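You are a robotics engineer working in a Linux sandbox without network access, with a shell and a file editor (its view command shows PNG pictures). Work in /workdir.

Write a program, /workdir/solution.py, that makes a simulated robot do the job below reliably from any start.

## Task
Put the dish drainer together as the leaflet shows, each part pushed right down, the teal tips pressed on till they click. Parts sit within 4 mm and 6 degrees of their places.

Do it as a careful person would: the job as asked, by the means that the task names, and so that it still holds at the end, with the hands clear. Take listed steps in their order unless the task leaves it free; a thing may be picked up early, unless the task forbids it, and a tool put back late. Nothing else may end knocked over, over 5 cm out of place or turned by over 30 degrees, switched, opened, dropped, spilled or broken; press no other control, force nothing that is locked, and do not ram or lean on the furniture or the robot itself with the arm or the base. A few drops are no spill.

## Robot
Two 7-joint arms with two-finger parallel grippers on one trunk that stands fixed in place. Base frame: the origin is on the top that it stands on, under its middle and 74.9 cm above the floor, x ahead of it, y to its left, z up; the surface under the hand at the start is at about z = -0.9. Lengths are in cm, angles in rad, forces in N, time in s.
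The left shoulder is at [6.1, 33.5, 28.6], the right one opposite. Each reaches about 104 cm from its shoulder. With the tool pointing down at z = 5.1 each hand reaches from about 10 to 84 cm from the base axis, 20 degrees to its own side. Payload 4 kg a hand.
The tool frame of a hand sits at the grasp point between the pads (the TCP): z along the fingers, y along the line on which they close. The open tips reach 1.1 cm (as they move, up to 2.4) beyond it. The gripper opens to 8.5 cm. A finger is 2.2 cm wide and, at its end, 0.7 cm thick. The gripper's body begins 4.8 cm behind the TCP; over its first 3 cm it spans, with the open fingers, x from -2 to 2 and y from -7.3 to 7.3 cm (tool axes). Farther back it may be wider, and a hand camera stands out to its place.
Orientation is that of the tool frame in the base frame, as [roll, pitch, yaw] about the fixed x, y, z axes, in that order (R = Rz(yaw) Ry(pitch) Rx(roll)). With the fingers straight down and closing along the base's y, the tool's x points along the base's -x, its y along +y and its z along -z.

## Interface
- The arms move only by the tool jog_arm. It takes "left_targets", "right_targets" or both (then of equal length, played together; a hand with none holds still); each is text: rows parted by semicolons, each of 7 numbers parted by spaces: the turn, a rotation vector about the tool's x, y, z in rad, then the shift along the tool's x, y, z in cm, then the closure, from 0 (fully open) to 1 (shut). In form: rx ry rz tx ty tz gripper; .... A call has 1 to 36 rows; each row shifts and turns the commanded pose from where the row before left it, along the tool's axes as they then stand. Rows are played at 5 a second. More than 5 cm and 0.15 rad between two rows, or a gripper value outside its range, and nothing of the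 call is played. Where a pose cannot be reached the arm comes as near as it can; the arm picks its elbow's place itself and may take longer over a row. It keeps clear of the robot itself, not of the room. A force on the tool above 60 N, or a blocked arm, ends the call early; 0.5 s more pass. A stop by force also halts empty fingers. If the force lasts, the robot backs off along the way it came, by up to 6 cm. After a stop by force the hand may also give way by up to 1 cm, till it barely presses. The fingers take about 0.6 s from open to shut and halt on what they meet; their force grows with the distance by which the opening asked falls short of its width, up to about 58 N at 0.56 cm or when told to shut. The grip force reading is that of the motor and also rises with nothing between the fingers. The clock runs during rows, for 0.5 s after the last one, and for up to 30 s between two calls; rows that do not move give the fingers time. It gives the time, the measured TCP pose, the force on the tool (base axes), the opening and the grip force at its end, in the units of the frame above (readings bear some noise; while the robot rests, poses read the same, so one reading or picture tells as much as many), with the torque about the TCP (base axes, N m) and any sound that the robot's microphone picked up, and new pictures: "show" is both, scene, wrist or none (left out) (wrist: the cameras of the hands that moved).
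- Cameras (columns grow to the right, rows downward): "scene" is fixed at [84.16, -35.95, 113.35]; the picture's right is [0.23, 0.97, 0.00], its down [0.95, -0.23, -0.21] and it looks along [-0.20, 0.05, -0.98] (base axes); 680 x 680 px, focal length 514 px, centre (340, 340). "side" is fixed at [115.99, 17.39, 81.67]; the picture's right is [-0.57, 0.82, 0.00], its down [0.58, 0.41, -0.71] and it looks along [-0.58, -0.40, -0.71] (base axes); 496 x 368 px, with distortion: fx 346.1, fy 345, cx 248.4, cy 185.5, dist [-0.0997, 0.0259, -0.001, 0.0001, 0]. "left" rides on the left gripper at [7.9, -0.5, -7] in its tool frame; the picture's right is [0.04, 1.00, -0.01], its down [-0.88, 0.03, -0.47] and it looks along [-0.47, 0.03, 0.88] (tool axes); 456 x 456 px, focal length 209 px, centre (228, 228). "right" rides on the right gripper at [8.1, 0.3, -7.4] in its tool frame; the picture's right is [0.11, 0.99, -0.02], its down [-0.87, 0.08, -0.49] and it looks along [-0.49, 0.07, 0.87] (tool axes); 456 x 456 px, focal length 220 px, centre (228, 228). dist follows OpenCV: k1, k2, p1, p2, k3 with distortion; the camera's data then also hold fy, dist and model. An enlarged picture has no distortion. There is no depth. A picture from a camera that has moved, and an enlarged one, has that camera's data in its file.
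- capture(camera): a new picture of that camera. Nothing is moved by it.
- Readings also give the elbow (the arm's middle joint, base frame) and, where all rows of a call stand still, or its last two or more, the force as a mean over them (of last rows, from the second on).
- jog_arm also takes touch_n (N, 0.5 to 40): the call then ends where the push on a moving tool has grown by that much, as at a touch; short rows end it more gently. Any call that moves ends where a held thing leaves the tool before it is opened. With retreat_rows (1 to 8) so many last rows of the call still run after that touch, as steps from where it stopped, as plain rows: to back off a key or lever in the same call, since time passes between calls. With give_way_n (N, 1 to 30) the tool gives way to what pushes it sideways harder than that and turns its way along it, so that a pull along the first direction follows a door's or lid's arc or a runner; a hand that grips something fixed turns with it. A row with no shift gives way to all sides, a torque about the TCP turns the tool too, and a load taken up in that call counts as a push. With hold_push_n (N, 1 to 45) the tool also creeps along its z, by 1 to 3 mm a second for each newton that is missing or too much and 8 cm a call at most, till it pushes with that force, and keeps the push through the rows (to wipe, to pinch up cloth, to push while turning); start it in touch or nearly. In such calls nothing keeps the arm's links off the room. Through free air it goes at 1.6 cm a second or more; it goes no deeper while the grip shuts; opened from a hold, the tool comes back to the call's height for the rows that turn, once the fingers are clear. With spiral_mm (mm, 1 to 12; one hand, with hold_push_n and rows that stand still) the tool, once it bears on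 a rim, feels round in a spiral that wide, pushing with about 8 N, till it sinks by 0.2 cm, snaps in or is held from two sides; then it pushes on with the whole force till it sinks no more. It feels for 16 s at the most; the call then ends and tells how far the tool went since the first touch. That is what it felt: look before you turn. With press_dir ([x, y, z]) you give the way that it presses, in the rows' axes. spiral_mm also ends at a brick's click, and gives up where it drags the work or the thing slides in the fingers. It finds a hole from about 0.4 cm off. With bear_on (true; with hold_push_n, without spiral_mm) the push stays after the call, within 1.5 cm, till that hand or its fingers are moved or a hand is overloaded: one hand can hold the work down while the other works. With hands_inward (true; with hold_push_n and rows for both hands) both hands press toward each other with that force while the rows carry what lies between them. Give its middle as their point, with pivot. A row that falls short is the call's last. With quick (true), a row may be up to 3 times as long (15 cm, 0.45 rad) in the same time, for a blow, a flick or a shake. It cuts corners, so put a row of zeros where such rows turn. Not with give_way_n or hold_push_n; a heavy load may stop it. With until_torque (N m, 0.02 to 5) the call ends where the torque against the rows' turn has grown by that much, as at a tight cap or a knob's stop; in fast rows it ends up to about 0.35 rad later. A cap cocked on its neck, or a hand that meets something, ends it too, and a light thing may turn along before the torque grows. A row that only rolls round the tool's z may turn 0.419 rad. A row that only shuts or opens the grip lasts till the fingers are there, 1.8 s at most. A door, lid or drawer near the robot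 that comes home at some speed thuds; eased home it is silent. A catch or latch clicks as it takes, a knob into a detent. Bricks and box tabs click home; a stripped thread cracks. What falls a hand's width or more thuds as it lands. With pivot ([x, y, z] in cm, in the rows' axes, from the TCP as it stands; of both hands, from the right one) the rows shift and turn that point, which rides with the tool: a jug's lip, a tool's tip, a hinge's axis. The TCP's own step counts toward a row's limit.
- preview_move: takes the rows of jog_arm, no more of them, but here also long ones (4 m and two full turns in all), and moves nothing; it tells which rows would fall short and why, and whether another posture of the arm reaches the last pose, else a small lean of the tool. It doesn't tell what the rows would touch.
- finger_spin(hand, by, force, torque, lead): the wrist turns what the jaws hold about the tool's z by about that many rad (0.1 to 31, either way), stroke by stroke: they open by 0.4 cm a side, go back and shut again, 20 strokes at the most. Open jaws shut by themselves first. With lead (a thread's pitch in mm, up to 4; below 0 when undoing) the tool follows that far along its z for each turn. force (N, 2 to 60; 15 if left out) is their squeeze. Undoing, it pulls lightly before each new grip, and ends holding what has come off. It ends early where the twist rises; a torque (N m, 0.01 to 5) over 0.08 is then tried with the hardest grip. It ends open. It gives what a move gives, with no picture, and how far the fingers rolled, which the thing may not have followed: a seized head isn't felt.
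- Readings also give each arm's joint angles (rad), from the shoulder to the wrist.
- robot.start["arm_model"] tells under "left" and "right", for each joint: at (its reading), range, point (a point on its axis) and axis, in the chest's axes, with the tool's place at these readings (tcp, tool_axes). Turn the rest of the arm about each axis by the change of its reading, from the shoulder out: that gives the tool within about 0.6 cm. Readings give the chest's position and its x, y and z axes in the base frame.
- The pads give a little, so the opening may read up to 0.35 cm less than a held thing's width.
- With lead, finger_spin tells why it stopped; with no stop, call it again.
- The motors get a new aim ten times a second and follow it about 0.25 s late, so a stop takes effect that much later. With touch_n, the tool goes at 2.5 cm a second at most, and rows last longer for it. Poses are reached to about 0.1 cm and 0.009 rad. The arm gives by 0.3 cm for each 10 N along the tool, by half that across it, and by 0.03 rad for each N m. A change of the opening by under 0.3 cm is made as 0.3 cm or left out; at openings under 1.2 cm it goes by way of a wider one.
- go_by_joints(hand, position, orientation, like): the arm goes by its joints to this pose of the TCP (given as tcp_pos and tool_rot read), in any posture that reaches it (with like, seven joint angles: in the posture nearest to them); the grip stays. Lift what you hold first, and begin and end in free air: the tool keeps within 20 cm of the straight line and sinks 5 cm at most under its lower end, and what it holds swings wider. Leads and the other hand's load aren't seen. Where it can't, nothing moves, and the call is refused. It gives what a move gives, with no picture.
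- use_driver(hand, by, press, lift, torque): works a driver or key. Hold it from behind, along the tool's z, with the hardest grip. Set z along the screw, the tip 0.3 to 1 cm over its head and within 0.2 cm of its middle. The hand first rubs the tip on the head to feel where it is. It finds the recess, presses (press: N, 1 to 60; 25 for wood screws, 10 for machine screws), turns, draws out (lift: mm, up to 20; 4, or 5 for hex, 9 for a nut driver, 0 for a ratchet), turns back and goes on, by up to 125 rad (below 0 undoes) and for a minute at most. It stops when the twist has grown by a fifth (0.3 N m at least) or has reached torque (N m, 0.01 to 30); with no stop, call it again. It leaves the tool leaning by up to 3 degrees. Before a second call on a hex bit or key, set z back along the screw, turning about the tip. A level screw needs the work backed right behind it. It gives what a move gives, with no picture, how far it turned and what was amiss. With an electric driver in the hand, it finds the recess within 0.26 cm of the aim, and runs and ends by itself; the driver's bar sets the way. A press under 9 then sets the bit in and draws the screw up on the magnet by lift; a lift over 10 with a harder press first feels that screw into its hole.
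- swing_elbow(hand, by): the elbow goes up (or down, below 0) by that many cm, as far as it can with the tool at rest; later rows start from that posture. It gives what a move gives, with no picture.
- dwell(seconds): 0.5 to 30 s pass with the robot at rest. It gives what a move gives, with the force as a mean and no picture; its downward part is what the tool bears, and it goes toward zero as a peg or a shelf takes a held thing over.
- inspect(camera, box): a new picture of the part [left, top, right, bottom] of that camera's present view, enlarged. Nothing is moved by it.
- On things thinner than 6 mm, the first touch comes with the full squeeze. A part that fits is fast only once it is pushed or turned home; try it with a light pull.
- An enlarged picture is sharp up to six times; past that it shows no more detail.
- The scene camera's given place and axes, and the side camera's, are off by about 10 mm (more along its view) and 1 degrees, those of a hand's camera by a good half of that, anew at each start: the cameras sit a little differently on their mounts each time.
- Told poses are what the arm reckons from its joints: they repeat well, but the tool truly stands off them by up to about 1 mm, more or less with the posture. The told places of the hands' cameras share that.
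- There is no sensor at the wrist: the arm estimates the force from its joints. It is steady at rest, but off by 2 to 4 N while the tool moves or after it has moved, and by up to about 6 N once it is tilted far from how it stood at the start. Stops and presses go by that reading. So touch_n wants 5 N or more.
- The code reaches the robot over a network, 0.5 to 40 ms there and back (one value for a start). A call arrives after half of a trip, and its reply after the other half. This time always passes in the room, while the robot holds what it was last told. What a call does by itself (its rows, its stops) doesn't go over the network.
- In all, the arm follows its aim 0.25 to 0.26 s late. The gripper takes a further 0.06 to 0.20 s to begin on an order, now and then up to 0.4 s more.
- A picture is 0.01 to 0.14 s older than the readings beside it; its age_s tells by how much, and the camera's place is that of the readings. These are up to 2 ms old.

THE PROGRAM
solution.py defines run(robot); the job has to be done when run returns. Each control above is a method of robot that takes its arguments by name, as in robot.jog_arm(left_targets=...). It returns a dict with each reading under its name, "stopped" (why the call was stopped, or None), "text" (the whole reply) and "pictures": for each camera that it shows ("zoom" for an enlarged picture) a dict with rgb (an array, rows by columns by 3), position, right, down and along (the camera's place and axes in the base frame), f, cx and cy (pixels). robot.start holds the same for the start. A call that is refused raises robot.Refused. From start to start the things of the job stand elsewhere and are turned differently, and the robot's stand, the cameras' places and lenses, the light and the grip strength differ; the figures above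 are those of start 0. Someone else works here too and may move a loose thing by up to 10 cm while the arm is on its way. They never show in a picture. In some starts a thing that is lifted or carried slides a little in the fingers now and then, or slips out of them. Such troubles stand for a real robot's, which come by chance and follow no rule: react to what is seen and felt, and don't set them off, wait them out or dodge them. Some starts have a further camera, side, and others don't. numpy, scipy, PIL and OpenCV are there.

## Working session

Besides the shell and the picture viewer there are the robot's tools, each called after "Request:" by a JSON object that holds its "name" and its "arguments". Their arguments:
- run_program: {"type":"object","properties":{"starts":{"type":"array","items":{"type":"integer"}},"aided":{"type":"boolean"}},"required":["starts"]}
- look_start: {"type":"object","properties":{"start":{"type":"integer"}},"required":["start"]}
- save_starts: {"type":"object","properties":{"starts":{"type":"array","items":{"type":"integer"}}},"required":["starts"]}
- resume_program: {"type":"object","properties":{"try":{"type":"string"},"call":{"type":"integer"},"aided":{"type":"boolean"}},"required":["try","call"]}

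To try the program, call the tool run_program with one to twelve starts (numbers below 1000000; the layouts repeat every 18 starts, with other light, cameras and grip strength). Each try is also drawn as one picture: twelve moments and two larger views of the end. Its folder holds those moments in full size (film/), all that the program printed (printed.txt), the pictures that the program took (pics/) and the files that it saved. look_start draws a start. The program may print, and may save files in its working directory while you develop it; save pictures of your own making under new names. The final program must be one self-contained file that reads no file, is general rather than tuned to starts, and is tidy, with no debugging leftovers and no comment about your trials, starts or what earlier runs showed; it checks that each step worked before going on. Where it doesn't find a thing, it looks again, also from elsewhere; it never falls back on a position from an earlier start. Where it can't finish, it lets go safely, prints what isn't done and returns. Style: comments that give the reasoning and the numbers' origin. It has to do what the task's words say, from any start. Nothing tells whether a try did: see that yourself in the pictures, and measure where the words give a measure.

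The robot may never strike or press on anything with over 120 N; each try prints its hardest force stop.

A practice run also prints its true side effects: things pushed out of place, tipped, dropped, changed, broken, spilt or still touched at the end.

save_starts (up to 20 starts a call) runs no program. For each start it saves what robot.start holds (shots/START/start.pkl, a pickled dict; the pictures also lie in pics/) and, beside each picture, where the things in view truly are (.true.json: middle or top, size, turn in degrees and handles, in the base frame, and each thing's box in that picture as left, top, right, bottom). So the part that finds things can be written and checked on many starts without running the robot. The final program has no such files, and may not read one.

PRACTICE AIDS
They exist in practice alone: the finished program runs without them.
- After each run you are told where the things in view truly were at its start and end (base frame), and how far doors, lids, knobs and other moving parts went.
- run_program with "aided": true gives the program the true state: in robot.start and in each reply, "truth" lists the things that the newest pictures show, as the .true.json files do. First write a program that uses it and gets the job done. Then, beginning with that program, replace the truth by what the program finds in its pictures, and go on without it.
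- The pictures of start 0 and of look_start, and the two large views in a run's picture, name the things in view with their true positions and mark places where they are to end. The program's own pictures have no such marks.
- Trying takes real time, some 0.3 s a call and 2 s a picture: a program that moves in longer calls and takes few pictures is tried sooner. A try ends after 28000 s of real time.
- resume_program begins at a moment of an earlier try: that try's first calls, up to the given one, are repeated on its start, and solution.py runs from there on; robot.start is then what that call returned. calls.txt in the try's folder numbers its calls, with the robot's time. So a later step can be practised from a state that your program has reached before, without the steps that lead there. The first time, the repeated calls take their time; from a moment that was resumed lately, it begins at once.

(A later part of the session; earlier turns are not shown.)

Request:
{"name": "run_program", "arguments": {"starts": [79,83,84,85,86,87,88,89,90,91]}}

```text
start 79: the program ran to its end; ended at 959 s after 741 calls; force stops 0; side effects: none; picture: runs/047_start79/film.png
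truly, at the start (base frame, cm): drainer base middle [40.5, -18.2, 0.9], turned 79.0 degrees; tall black hoop middle [40.9, -60.6, 4.8], turned -33.0 degrees; tall black hoop middle [43.4, -55.1, 4.8], turned -95.0 degrees; tall black hoop middle [41.7, -50.2, 4.8], turned -127.0 degrees; low teal hoop middle [50.6, -60.8, 3.2], turned 75.0 degrees; low teal hoop middle [51.9, -54.9, 3.2], turned 19.0 degrees; low teal hoop middle [51.9, -49.0, 3.2], turned -148.0 degrees; black peg middle [62.4, -1.3, 4.3], turned 36.0 degrees; black peg middle [57.8, -0.2, 4.3], turned -62.0 degrees; black peg middle [54.6, 1.9, 4.3], turned -96.0 degrees; black peg middle [48.6, 2.0, 4.3], turned 177.0 degrees; cutlery holder middle [55.2, 11.5, 3.9], turned 48.0 degrees; black divider middle [64.7, 10.3, 4.9], turned 77.0 degrees; teal tip middle [61.8, 4.1, 0.7], turned -122.0 degrees; teal tip middle [57.3, 2.7, 0.7], turned 143.0 degrees; teal tip middle [53.3, 6.4, 0.7], turned -106.0 degrees
truly, at the end (base frame, cm): drainer base middle [40.4, -18.2, 0.9], turned 78.0 degrees; tall black hoop middle [35.7, -26.9, 5.7], turned 79.0 degrees; tall black hoop middle [35.2, -29.4, 5.7], turned -101.0 degrees; tall black hoop middle [36.3, -24.3, 5.7], turned -102.0 degrees; low teal hoop middle [37.9, -16.5, 4.0], turned 78.0 degrees; low teal hoop middle [36.8, -21.7, 4.0], turned 78.0 degrees; low teal hoop middle [37.3, -19.1, 4.1], turned -102.0 degrees; black peg middle [45.3, -25.4, 5.2], turned 25.0 degrees; black peg middle [44.2, -30.5, 5.2], turned -74.0 degrees; black peg middle [46.3, -20.4, 5.2], turned -123.0 degrees; black peg middle [47.4, -15.3, 5.2], turned 153.0 degrees; cutlery holder middle [39.5, -8.3, 4.7], turned 78.0 degrees; black divider middle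 [39.5, -8.3, 6.1], turned 79.0 degrees; teal tip middle [46.3, -20.4, 9.6], turned -45.0 degrees; teal tip middle [47.4, -15.3, 9.6], turned -121.0 degrees; teal tip middle [44.2, -30.6, 9.6], turned 167.0 degrees
The dish drainer is put together.

start 83: the program ran to its end; ended at 1197 s after 883 calls; force stops 0; side effects: none; picture: runs/047_start83/film.png
truly, at the start (base frame, cm): drainer base middle [56.1, -5.5, 1.1], turned 111.0 degrees; tall black hoop middle [67.6, -40.3, 5.4], turned -58.0 degrees; tall black hoop middle [79.2, -32.5, 5.4], turned -15.0 degrees; tall black hoop middle [66.4, -27.0, 5.4], turned -88.0 degrees; low teal hoop middle [79.6, -38.0, 3.6], turned 130.0 degrees; low teal hoop middle [66.1, -31.3, 3.6], turned 79.0 degrees; low teal hoop middle [76.1, -24.3, 3.6], turned -97.0 degrees; black peg middle [68.3, 19.7, 4.8], turned 53.0 degrees; black peg middle [62.8, 23.1, 4.8], turned -65.0 degrees; black peg middle [57.1, 21.1, 4.8], turned -143.0 degrees; black peg middle [53.5, 20.1, 4.8], turned -135.0 degrees; cutlery holder middle [56.2, 33.7, 4.4], turned -101.0 degrees; black divider middle [65.5, 34.4, 5.5], turned 104.0 degrees; teal tip middle [68.3, 27.5, 0.9], turned -4.0 degrees; teal tip middle [61.2, 26.2, 0.9], turned -118.0 degrees; teal tip middle [57.9, 24.9, 0.9], turned -55.0 degrees
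truly, at the end (base frame, cm): drainer base middle [56.1, -5.6, 1.1], turned 111.0 degrees; tall black hoop middle [57.0, -16.3, 6.5], turned -69.0 degrees; tall black hoop middle [58.0, -19.0, 6.5], turned -69.0 degrees; tall black hoop middle [55.9, -13.6, 6.5], turned -69.0 degrees; low teal hoop middle [54.8, -10.9, 4.5], turned 111.0 degrees; low teal hoop middle [53.7, -8.2, 4.6], turned 111.0 degrees; low teal hoop middle [52.7, -5.5, 4.6], turned -69.0 degrees; black peg middle [62.8, -4.1, 5.8], turned 35.0 degrees; black peg middle [60.8, 1.3, 5.8], turned -73.0 degrees; black peg middle [64.9, -9.4, 5.8], turned -167.0 degrees; black peg middle [66.9, -14.8, 5.8], turned -160.0 degrees; cutlery holder middle [49.4, 3.0, 5.3], turned -69.0 degrees; black divider middle [49.4, 3.1, 6.8], turned 111.0 degrees; teal tip middle [64.9, -9.4, 10.6], turned 2.0 degrees; teal tip middle [62.8, -4.1, 10.7], turned -66.0 degrees; teal tip middle [60.8, 1.3, 10.7], turned -33.0 degrees
The dish drainer is put together.

start 84: the program ran to its end; ended at 1200 s after 905 calls; force stops 0; side effects: none; picture: runs/047_start84/film.png
truly, at the start (base frame, cm): drainer base middle [51.2, -11.8, 0.9], turned 82.0 degrees; tall black hoop middle [46.3, -44.3, 5.0], turned 116.0 degrees; tall black hoop middle [57.1, -42.3, 5.0], turned -115.0 degrees; tall black hoop middle [48.5, -39.9, 5.0], turned 105.0 degrees; low teal hoop middle [58.8, -47.2, 3.2], turned -134.0 degrees; low teal hoop middle [50.7, -33.0, 3.2], turned 80.0 degrees; low teal hoop middle [57.7, -37.1, 3.2], turned -87.0 degrees; black peg middle [65.6, 11.6, 4.4], turned 153.0 degrees; black peg middle [62.5, 13.6, 4.4], turned 105.0 degrees; black peg middle [59.1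, 14.0, 4.4], turned 117.0 degrees; black peg middle [52.1, 18.2, 4.4], turned 107.0 degrees; cutlery holder middle [62.1, 26.8, 4.0], turned -86.0 degrees; black divider middle [70.9, 23.6, 5.0], turned 69.0 degrees; teal tip middle [70.0, 16.9, 0.7], turned -151.0 degrees; teal tip middle [62.4, 17.2, 0.7], turned 48.0 degrees; teal tip middle [58.2, 21.4, 0.7], turned 116.0 degrees
truly, at the end (base frame, cm): drainer base middle [51.0, -11.9, 0.9], turned 82.0 degrees; tall black hoop middle [46.8, -21.2, 5.9], turned 82.0 degrees; tall black hoop middle [47.1, -18.5, 5.9], turned -97.0 degrees; tall black hoop middle [46.3, -23.9, 5.9], turned 82.0 degrees; low teal hoop middle [47.9, -13.0, 4.2], turned -98.0 degrees; low teal hoop middle [48.2, -10.3, 4.1], turned 82.0 degrees; low teal hoop middle [47.5, -15.8, 4.2], turned -98.0 degrees; black peg middle [58.0, -8.4, 5.3], turned 131.0 degrees; black peg middle [57.3, -13.7, 5.3], turned 81.0 degrees; black peg middle [56.6, -19.1, 5.3], turned 79.0 degrees; black peg middle [55.8, -24.4, 5.3], turned 69.0 degrees; cutlery holder middle [49.3, -1.7, 4.9], turned -98.0 degrees; black divider middle [49.3, -1.7, 6.3], turned -98.0 degrees; teal tip middle [58.0, -8.4, 9.9], turned -83.0 degrees; teal tip middle [56.6, -19.1, 9.9], turned -66.0 degrees; teal tip middle [55.9, -24.5, 9.9], turned 33.0 degrees
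The dish drainer is put together.

start 85: the program ran to its end; ended at 1114 s after 833 calls; force stops 0; side effects: none; picture: runs/047_start85/film.png
truly, at the start (base frame, cm): drainer base middle [52.3, -9.9, 0.8], turned 89.0 degrees; tall black hoop middle [48.8, -40.1, 5.1], turned 7.0 degrees; tall black hoop middle [59.8, -41.2, 5.1], turned 0.0 degrees; tall black hoop middle [60.3, -31.8, 5.1], turned 86.0 degrees; low teal hoop middle [58.8, -47.6, 3.3], turned -97.0 degrees; low teal hoop middle [47.7, -46.1, 3.3], turned -120.0 degrees; low teal hoop middle [48.6, -33.7, 3.3], turned 92.0 degrees; black peg middle [70.7, 13.3, 4.5], turned -76.0 degrees; black peg middle [65.8, 11.9, 4.5], turned 31.0 degrees; black peg middle [60.7, 14.0, 4.5], turned -33.0 degrees; black peg middle [55.0, 14.0, 4.5], turned 17.0 degrees; cutlery holder middle [57.9, 25.3, 4.1], turned -100.0 degrees; black divider middle [71.3, 24.6, 5.2], turned 87.0 degrees; teal tip middle [69.0, 16.5, 0.6], turned 170.0 degrees; teal tip middle [65.8, 15.5, 0.6], turned 107.0 degrees; teal tip middle [62.1, 18.5, 0.6], turned 76.0 degrees
truly, at the end (base frame, cm): drainer base middle [52.3, -9.9, 0.8], turned 89.0 degrees; tall black hoop middle [49.1, -20.2, 6.0], turned 89.0 degrees; tall black hoop middle [49.0, -23.0, 6.0], turned 89.0 degrees; tall black hoop middle [49.1, -17.3, 6.0], turned 89.0 degrees; low teal hoop middle [49.3, -8.6, 4.2], turned -91.0 degrees; low teal hoop middle [49.1, -14.4, 4.2], turned -91.0 degrees; low teal hoop middle [49.2, -11.5, 4.2], turned 89.0 degrees; black peg middle [59.3, -5.3, 5.5], turned -92.0 degrees; black peg middle [59.1, -11.0, 5.5], turned 1.0 degrees; black peg middle [59.0, -16.7, 5.5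], turned -64.0 degrees; black peg middle [58.9, -22.4, 5.5], turned -13.0 degrees; cutlery holder middle [49.5, 0.6, 5.0], turned -91.0 degrees; black divider middle [49.5, 0.6, 6.5], turned 89.0 degrees; teal tip middle [59.1, -11.0, 10.3], turned -145.0 degrees; teal tip middle [59.0, -16.7, 10.3], turned 2.0 degrees; teal tip middle [58.9, -22.4, 10.4], turned 1.0 degrees
The dish drainer is put together.

start 86: the program crashed; ended at 639 s after 498 calls; force stops 0; side effects: none; picture: runs/047_start86/film.png
truly, at the start (base frame, cm): drainer base middle [55.1, 6.4, 1.0], turned 92.0 degrees; tall black hoop middle [57.3, -27.6, 5.0], turned -137.0 degrees; tall black hoop middle [69.6, -20.5, 5.0], turned 135.0 degrees; tall black hoop middle [61.6, -16.3, 5.0], turned -91.0 degrees; low teal hoop middle [68.7, -30.7, 3.3], turned 57.0 degrees; low teal hoop middle [60.0, -23.1, 3.3], turned -160.0 degrees; low teal hoop middle [67.8, -25.3, 3.3], turned 96.0 degrees; black peg middle [64.1, 36.6, 4.4], turned 18.0 degrees; black peg middle [61.8, 33.7, 4.4], turned -151.0 degrees; black peg middle [55.5, 29.2, 4.4], turned 130.0 degrees; black peg middle [52.0, 30.0, 4.4], turned 51.0 degrees; cutlery holder middle [50.1, 39.5, 4.0], turned -26.0 degrees; black divider middle [56.7, 46.1, 5.0], turned 126.0 degrees; teal tip middle [59.9, 42.1, 0.8], turned -9.0 degrees; teal tip middle [59.0, 36.5, 0.8], turned 62.0 degrees; teal tip middle [55.0, 34.7, 0.8], turned 63.0 degrees
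truly, at the end (base frame, cm): drainer base middle [55.1, 6.4, 1.0], turned 92.0 degrees; tall black hoop middle [52.5, -3.3, 5.8], turned -88.0 degrees; tall black hoop middle [52.6, -5.9, 5.8], turned 92.0 degrees; tall black hoop middle [52.4, -0.6, 5.8], turned -89.0 degrees; low teal hoop middle [52.2, 7.4, 4.1], turned 91.0 degrees; low teal hoop middle [52.3, 4.8, 4.1], turned -88.0 degrees; low teal hoop middle [52.4, 2.1, 4.1], turned 92.0 degrees; black peg middle [64.1, 36.6, 4.4], turned 18.0 degrees; black peg middle [61.8, 33.7, 4.4], turned -151.0 degrees; black peg middle [55.5, 29.2, 4.4], turned 130.0 degrees; black peg middle [52.0, 30.0, 4.4], turned 51.0 degrees; cutlery holder middle [28.8, 42.8, 3.5], turned 23.0 degrees; black divider middle [29.1, 42.9, 11.6], turned -157.0 degrees; teal tip middle [59.9, 42.1, 0.8], turned -9.0 degrees; teal tip middle [59.0, 36.5, 0.8], turned 62.0 degrees; teal tip middle [55.0, 34.7, 0.8], turned 63.0 degrees
Trying anew, as the holder is not seen where it was.
Trying anew, as the holder is not seen where it was.
Not fitted: 1 x holder, 1 x divider, 4 x peg, 4 x tip
Traceback (most recent call last):
  File "solution.py", line 2503, in run
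    try: _run(robot)
         ~~~~^^^^^^^
  File "solution.py", line 2469, in run
    job.assemble()
    ~~~~~~~~~~~~^^
  File "solution.py", line 1979, in assemble
    self.fill(place)
    ~~~~~~~~~^^^^^^^
  File "solution.py", line 2522, in _fill2
    if 'truth' not in self.rig.robot.start or k: return _fill(self,place,**k)
                                                        ~~~~~^^^^^^^^^^^^^^^^
  File "solution.py", line 1999, in fill
    self.attempt(place.on if place.on and not place.on.part else place)
    ~~~~~~~~~~~~^^^^^^^^^^^^^^^^^^^^^^^^^^^^^^^^^^^^^^^^^^^^^^^^^^^^^^^
  File "solution.py", line 2011, in attempt
    self.recover()
    ~~~~~~~~~~~~^^
  File "solution.py", line 2067, in recover
    self.survey.recount(spot)
    ~~~~~~~~~~~~~~~~~~~^^^^^^
  File "solution.py", line 2532, in _recount2
    _recount(self,spot)
    ~~~~~~~~^^^^^^^^^^^
  File "solution.py", line 1527, in recount
    fits = [fit for fit in self.search(middle) if self.credible(*fit, FOUND)]
                           ~~~~~~~~~~~^^^^^^^^
  File "solution.py", line 1544, in search
    return self.find_parts(views, planes, stock if stock_only else KIT)
           ~~~~~~~~~~~~~~~^^^^^^^^^^^^^^^^^^^^^^^^^^^^^^^^^^^^^^^^^^^^^
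  File "solution.py", line 1570, in find_parts
    and planes.holds(place.frame(scene)[:3, 3])):
                     ~~~~~~~~~~~^^^^^^^
  File "solution.py", line 373, in frame
    frame = self.host(scene).frame @ pose(self.spot * scene.scale, (0, 0, self.yaw))
            ^^^^^^^^^^^^^^^^^^^^^^
AttributeError: 'NoneType' object has no attribute 'frame'

start 87: the program ran to its end; ended at 992 s after 752 calls; force stops 0; side effects: none; picture: runs/047_start87/film.png
truly, at the start (base frame, cm): drainer base middle [46.0, -5.9, 1.3], turned 80.0 degrees; tall black hoop middle [45.9, -43.5, 5.7], turned 42.0 degrees; tall black hoop middle [57.7, -39.4, 5.7], turned -33.0 degrees; tall black hoop middle [56.6, -30.3, 5.7], turned 95.0 degrees; low teal hoop middle [56.9, -35.4, 3.8], turned 123.0 degrees; low teal hoop middle [46.0, -36.9, 3.8], turned 24.0 degrees; low teal hoop middle [45.1, -30.5, 3.8], turned 98.0 degrees; black peg middle [60.2, 16.0, 5.1], turned 29.0 degrees; black peg middle [56.3, 17.3, 5.1], turned -149.0 degrees; black peg middle [50.2, 15.3, 5.1], turned -174.0 degrees; black peg middle [47.6, 17.6, 5.1], turned -152.0 degrees; cutlery holder middle [49.4, 28.3, 4.6], turned 111.0 degrees; black divider middle [61.1, 28.4, 5.7], turned 104.0 degrees; teal tip middle [63.1, 18.1, 1.1], turned -179.0 degrees; teal tip middle [56.4, 20.5, 1.1], turned 108.0 degrees; teal tip middle [52.8, 22.2, 1.1], turned -37.0 degrees
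truly, at the end (base frame, cm): drainer base middle [46.0, -5.8, 1.3], turned 80.0 degrees; tall black hoop middle [41.1, -15.5, 6.6], turned 80.0 degrees; tall black hoop middle [40.6, -18.4, 6.6], turned -100.0 degrees; tall black hoop middle [41.6, -12.7, 6.6], turned 80.0 degrees; low teal hoop middle [42.1, -9.8, 4.8], turned 80.0 degrees; low teal hoop middle [43.2, -4.1, 4.8], turned 80.0 degrees; low teal hoop middle [42.7, -6.9, 4.8], turned 80.0 degrees; black peg middle [51.6, -13.7, 6.0], turned 4.0 degrees; black peg middle [50.6, -19.3, 6.0], turned 171.0 degrees; black peg middle [53.6, -2.4, 6.0], turned 159.0 degrees; black peg middle [52.6, -8.1, 6.0], turned -177.0 degrees; cutlery holder middle [44.7, 5.0, 5.5], turned 80.0 degrees; black divider middle [44.7, 5.1, 7.1], turned 80.0 degrees; teal tip middle [53.6, -2.4, 10.9], turned -55.0 degrees; teal tip middle [51.6, -13.6, 10.9], turned 172.0 degrees; teal tip middle [52.6, -8.1, 10.9], turned 29.0 degrees
The dish drainer is put together.

start 88: the program ran to its end; ended at 2480 s after 1778 calls; force stops 0; side effects: none; picture: runs/047_start88/film.png
truly, at the start (base frame, cm): drainer base middle [44.9, 13.6, 1.1], turned 114.0 degrees; tall black hoop middle [62.6, -19.5, 5.0], turned 180.0 degrees; tall black hoop middle [72.0, -13.6, 5.0], turned -5.0 degrees; tall black hoop middle [64.5, -5.2, 5.0], turned -54.0 degrees; low teal hoop middle [68.7, -8.5, 3.4], turned -178.0 degrees; low teal hoop middle [59.8, -15.8, 3.4], turned -32.0 degrees; low teal hoop middle [55.9, -11.7, 3.4], turned 108.0 degrees; black peg middle [44.0, 42.4, 4.5], turned -155.0 degrees; black peg middle [40.5, 38.4, 4.5], turned 10.0 degrees; black peg middle [37.5, 34.7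, 4.5], turned -127.0 degrees; black peg middle [33.0, 32.2, 4.5], turned 51.0 degrees; cutlery holder middle [28.3, 45.1, 4.1], turned -62.0 degrees; black divider middle [37.2, 51.9, 5.1], turned 130.0 degrees; teal tip middle [44.7, 46.0, 0.9], turned -118.0 degrees; teal tip middle [40.1, 42.4, 0.9], turned -32.0 degrees; teal tip middle [34.4, 42.1, 0.9], turned 151.0 degrees
truly, at the end (base frame, cm): drainer base middle [44.8, 13.5, 1.1], turned 113.0 degrees; tall black hoop middle [46.0, 3.8, 5.9], turned 113.0 degrees; tall black hoop middle [47.0, 1.3, 5.9], turned -66.0 degrees; tall black hoop middle [44.9, 6.2, 5.9], turned -67.0 degrees; low teal hoop middle [42.8, 11.0, 4.2], turned 113.0 degrees; low teal hoop middle [43.8, 8.6, 4.2], turned -67.0 degrees; low teal hoop middle [41.8, 13.5, 4.2], turned 113.0 degrees; black peg middle [44.0, 42.4, 4.5], turned -155.0 degrees; black peg middle [40.5, 38.4, 4.5], turned 10.0 degrees; black peg middle [37.5, 34.7, 4.5], turned -127.0 degrees; black peg middle [33.0, 32.2, 4.5], turned 51.0 degrees; cutlery holder middle [36.9, 20.4, 5.6], turned -66.0 degrees; black divider middle [37.8, 20.9, 10.9], turned 114.0 degrees; teal tip middle [44.7, 46.0, 0.9], turned -118.0 degrees; teal tip middle [40.1, 42.4, 0.9], turned -32.0 degrees; teal tip middle [34.4, 42.1, 0.9], turned 151.0 degrees
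Trying anew, as the divider does not stand in its place.
Trying anew, as no divider was found that can be taken.
Trying anew, as no divider was found that can be taken.
Trying anew, as no divider was found that can be taken.
Trying anew, as no divider was found that can be taken.
Trying anew, as no divider was found that can be taken.
Trying anew, as no divider was found that can be taken.
Trying anew, as no divider was found that can be taken.
Trying anew, as no divider was found that can be taken.
Trying anew, as no divider was found that can be taken.
Trying anew, as no divider was found that can be taken.
Trying anew, as no divider was found that can be taken.
Giving up, as a divider could not be fitted.
Not fitted: 1 x divider, 4 x peg, 4 x tip

start 89: the program ran to its end; ended at 1151 s after 855 calls; force stops 0; side effects: none; picture: runs/047_start89/film.png
truly, at the start (base frame, cm): drainer base middle [53.6, -4.7, 1.2], turned 94.0 degrees; tall black hoop middle [69.0, -39.5, 5.4], turned -54.0 degrees; tall black hoop middle [55.9, -37.9, 5.4], turned 141.0 degrees; tall black hoop middle [54.7, -32.2, 5.4], turned 151.0 degrees; low teal hoop middle [58.9, -42.4, 3.6], turned -81.0 degrees; low teal hoop middle [65.0, -34.5, 3.6], turned -43.0 degrees; low teal hoop middle [65.5, -29.2, 3.6], turned -79.0 degrees; black peg middle [70.2, 22.0, 4.9], turned 157.0 degrees; black peg middle [67.5, 23.7, 4.9], turned 29.0 degrees; black peg middle [62.8, 19.8, 4.9], turned 42.0 degrees; black peg middle [55.2, 17.9, 4.9], turned -11.0 degrees; cutlery holder middle [57.0, 32.7, 4.4], turned -75.0 degrees; black divider middle [68.5, 35.1, 5.5], turned 107.0 degrees; teal tip middle [70.4, 29.6, 1.0], turned 10.0 degrees; teal tip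 middle [63.6, 25.8, 1.0], turned 115.0 degrees; teal tip middle [59.2, 26.7, 1.0], turned 97.0 degrees
truly, at the end (base frame, cm): drainer base middle [53.5, -4.7, 1.2], turned 93.0 degrees; tall black hoop middle [51.0, -15.1, 6.4], turned -87.0 degrees; tall black hoop middle [51.2, -18.0, 6.4], turned -87.0 degrees; tall black hoop middle [50.8, -12.3, 6.4], turned 94.0 degrees; low teal hoop middle [50.7, -9.4, 4.6], turned -86.0 degrees; low teal hoop middle [50.3, -3.7, 4.6], turned -87.0 degrees; low teal hoop middle [50.5, -6.5, 4.6], turned -87.0 degrees; black peg middle [60.0, 0.2, 5.8], turned 144.0 degrees; black peg middle [60.3, -5.4, 5.8], turned 2.0 degrees; black peg middle [60.6, -11.0, 5.8], turned 15.0 degrees; black peg middle [61.0, -16.6, 5.8], turned -18.0 degrees; cutlery holder middle [49.9, 5.3, 5.3], turned -87.0 degrees; black divider middle [49.9, 5.3, 6.8], turned 93.0 degrees; teal tip middle [60.0, 0.3, 10.6], turned 88.0 degrees; teal tip middle [60.3, -5.4, 10.6], turned 162.0 degrees; teal tip middle [60.6, -11.0, 10.6], turned 115.0 degrees
Trying anew, as the right arm stopped in row 8 (right hand): the held thing left the tool; the commanded pose is now the measured one.
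The dish drainer is put together.

start 90: the program ran to its end; ended at 986 s after 759 calls; force stops 0; side effects: none; picture: runs/047_start90/film.png
truly, at the start (base frame, cm): drainer base middle [53.0, -26.4, 0.7], turned 82.0 degrees; tall black hoop middle [43.4, -63.4, 5.0], turned -64.0 degrees; tall black hoop middle [56.1, -59.5, 5.0], turned 16.0 degrees; tall black hoop middle [46.3, -51.5, 5.0], turned -157.0 degrees; low teal hoop middle [50.5, -66.2, 3.2], turned -94.0 degrees; low teal hoop middle [44.0, -56.4, 3.2], turned -106.0 degrees; low teal hoop middle [55.7, -52.0, 3.2], turned -103.0 degrees; black peg middle [72.2, -4.4, 4.5], turned 10.0 degrees; black peg middle [67.6, -1.9, 4.5], turned 67.0 degrees; black peg middle [62.6, -1.7, 4.5], turned -170.0 degrees; black peg middle [54.8, -4.4, 4.5], turned 169.0 degrees; cutlery holder middle [62.6, 8.0, 4.0], turned -83.0 degrees; black divider middle [73.5, 8.5, 5.1], turned 83.0 degrees; teal tip middle [71.3, -0.8, 0.5], turned 178.0 degrees; teal tip middle [66.7, 1.7, 0.5], turned 162.0 degrees; teal tip middle [63.0, 2.8, 0.5], turned 111.0 degrees
truly, at the end (base frame, cm): drainer base middle [53.0, -26.4, 0.7], turned 82.0 degrees; tall black hoop middle [48.1, -39.1, 6.0], turned -98.0 degrees; tall black hoop middle [48.5, -36.2, 6.0], turned 82.0 degrees; tall black hoop middle [48.8, -33.4, 6.0], turned -98.0 degrees; low teal hoop middle [50.0, -24.7, 4.2], turned -98.0 degrees; low teal hoop middle [49.6, -27.6, 4.2], turned -98.0 degrees; low teal hoop middle [49.2, -30.5, 4.2], turned -98.0 degrees; black peg middle [60.4, -22.7, 5.4], turned -12.0 degrees; black peg middle [59.6, -28.3, 5.4], turned 45.0 degrees; black peg middle [58.9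, -34.0, 5.4], turned 153.0 degrees; black peg middle [58.0, -39.7, 5.4], turned 132.0 degrees; cutlery holder middle [51.2, -15.7, 4.9], turned -98.0 degrees; black divider middle [51.2, -15.7, 6.4], turned 82.0 degrees; teal tip middle [59.6, -28.3, 10.3], turned 65.0 degrees; teal tip middle [60.4, -22.7, 10.3], turned 77.0 degrees; teal tip middle [58.9, -34.0, 10.3], turned 44.0 degrees
The dish drainer is put together.

start 91: the program ran to its end; ended at 985 s after 749 calls; force stops 0; side effects: none; picture: runs/047_start91/film.png
truly, at the start (base frame, cm): drainer base middle [49.9, -9.2, 0.7], turned 84.0 degrees; tall black hoop middle [54.6, -39.3, 4.9], turned -125.0 degrees; tall black hoop middle [65.3, -39.1, 4.9], turned 68.0 degrees; tall black hoop middle [56.3, -34.5, 4.9], turned 74.0 degrees; low teal hoop middle [68.8, -44.8, 3.1], turned -123.0 degrees; low teal hoop middle [57.5, -46.2, 3.1], turned -112.0 degrees; low teal hoop middle [65.9, -33.7, 3.1], turned -96.0 degrees; black peg middle [62.2, 26.1, 4.3], turned 38.0 degrees; black peg middle [59.1, 24.2, 4.3], turned 67.0 degrees; black peg middle [55.7, 21.4, 4.3], turned 22.0 degrees; black peg middle [51.6, 18.9, 4.3], turned -37.0 degrees; cutlery holder middle [48.4, 30.1, 3.9], turned -58.0 degrees; black divider middle [56.9, 34.9, 4.9], turned 124.0 degrees; teal tip middle [60.3, 30.9, 0.5], turned -141.0 degrees; teal tip middle [56.2, 27.2, 0.5], turned -85.0 degrees; teal tip middle [53.7, 25.2, 0.5], turned 19.0 degrees
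truly, at the end (base frame, cm): drainer base middle [49.8, -9.2, 0.7], turned 84.0 degrees; tall black hoop middle [45.5, -21.6, 5.8], turned -95.0 degrees; tall black hoop middle [45.8, -18.8, 5.8], turned 84.0 degrees; tall black hoop middle [46.1, -16.0, 5.8], turned 84.0 degrees; low teal hoop middle [46.9, -7.7, 4.0], turned -96.0 degrees; low teal hoop middle [46.6, -10.5, 4.0], turned -96.0 degrees; low teal hoop middle [46.3, -13.3, 4.0], turned -96.0 degrees; black peg middle [56.2, -10.9, 5.2], turned 4.0 degrees; black peg middle [56.8, -5.4, 5.2], turned 46.0 degrees; black peg middle [55.7, -16.3, 5.2], turned -13.0 degrees; black peg middle [55.1, -21.8, 5.2], turned -71.0 degrees; cutlery holder middle [47.8, 1.1, 4.8], turned -96.0 degrees; black divider middle [47.8, 1.1, 6.2], turned 84.0 degrees; teal tip middle [56.8, -5.4, 9.9], turned -71.0 degrees; teal tip middle [55.7, -16.3, 9.9], turned -15.0 degrees; teal tip middle [56.1, -10.8, 9.9], turned 88.0 degrees
The dish drainer is put together.
```

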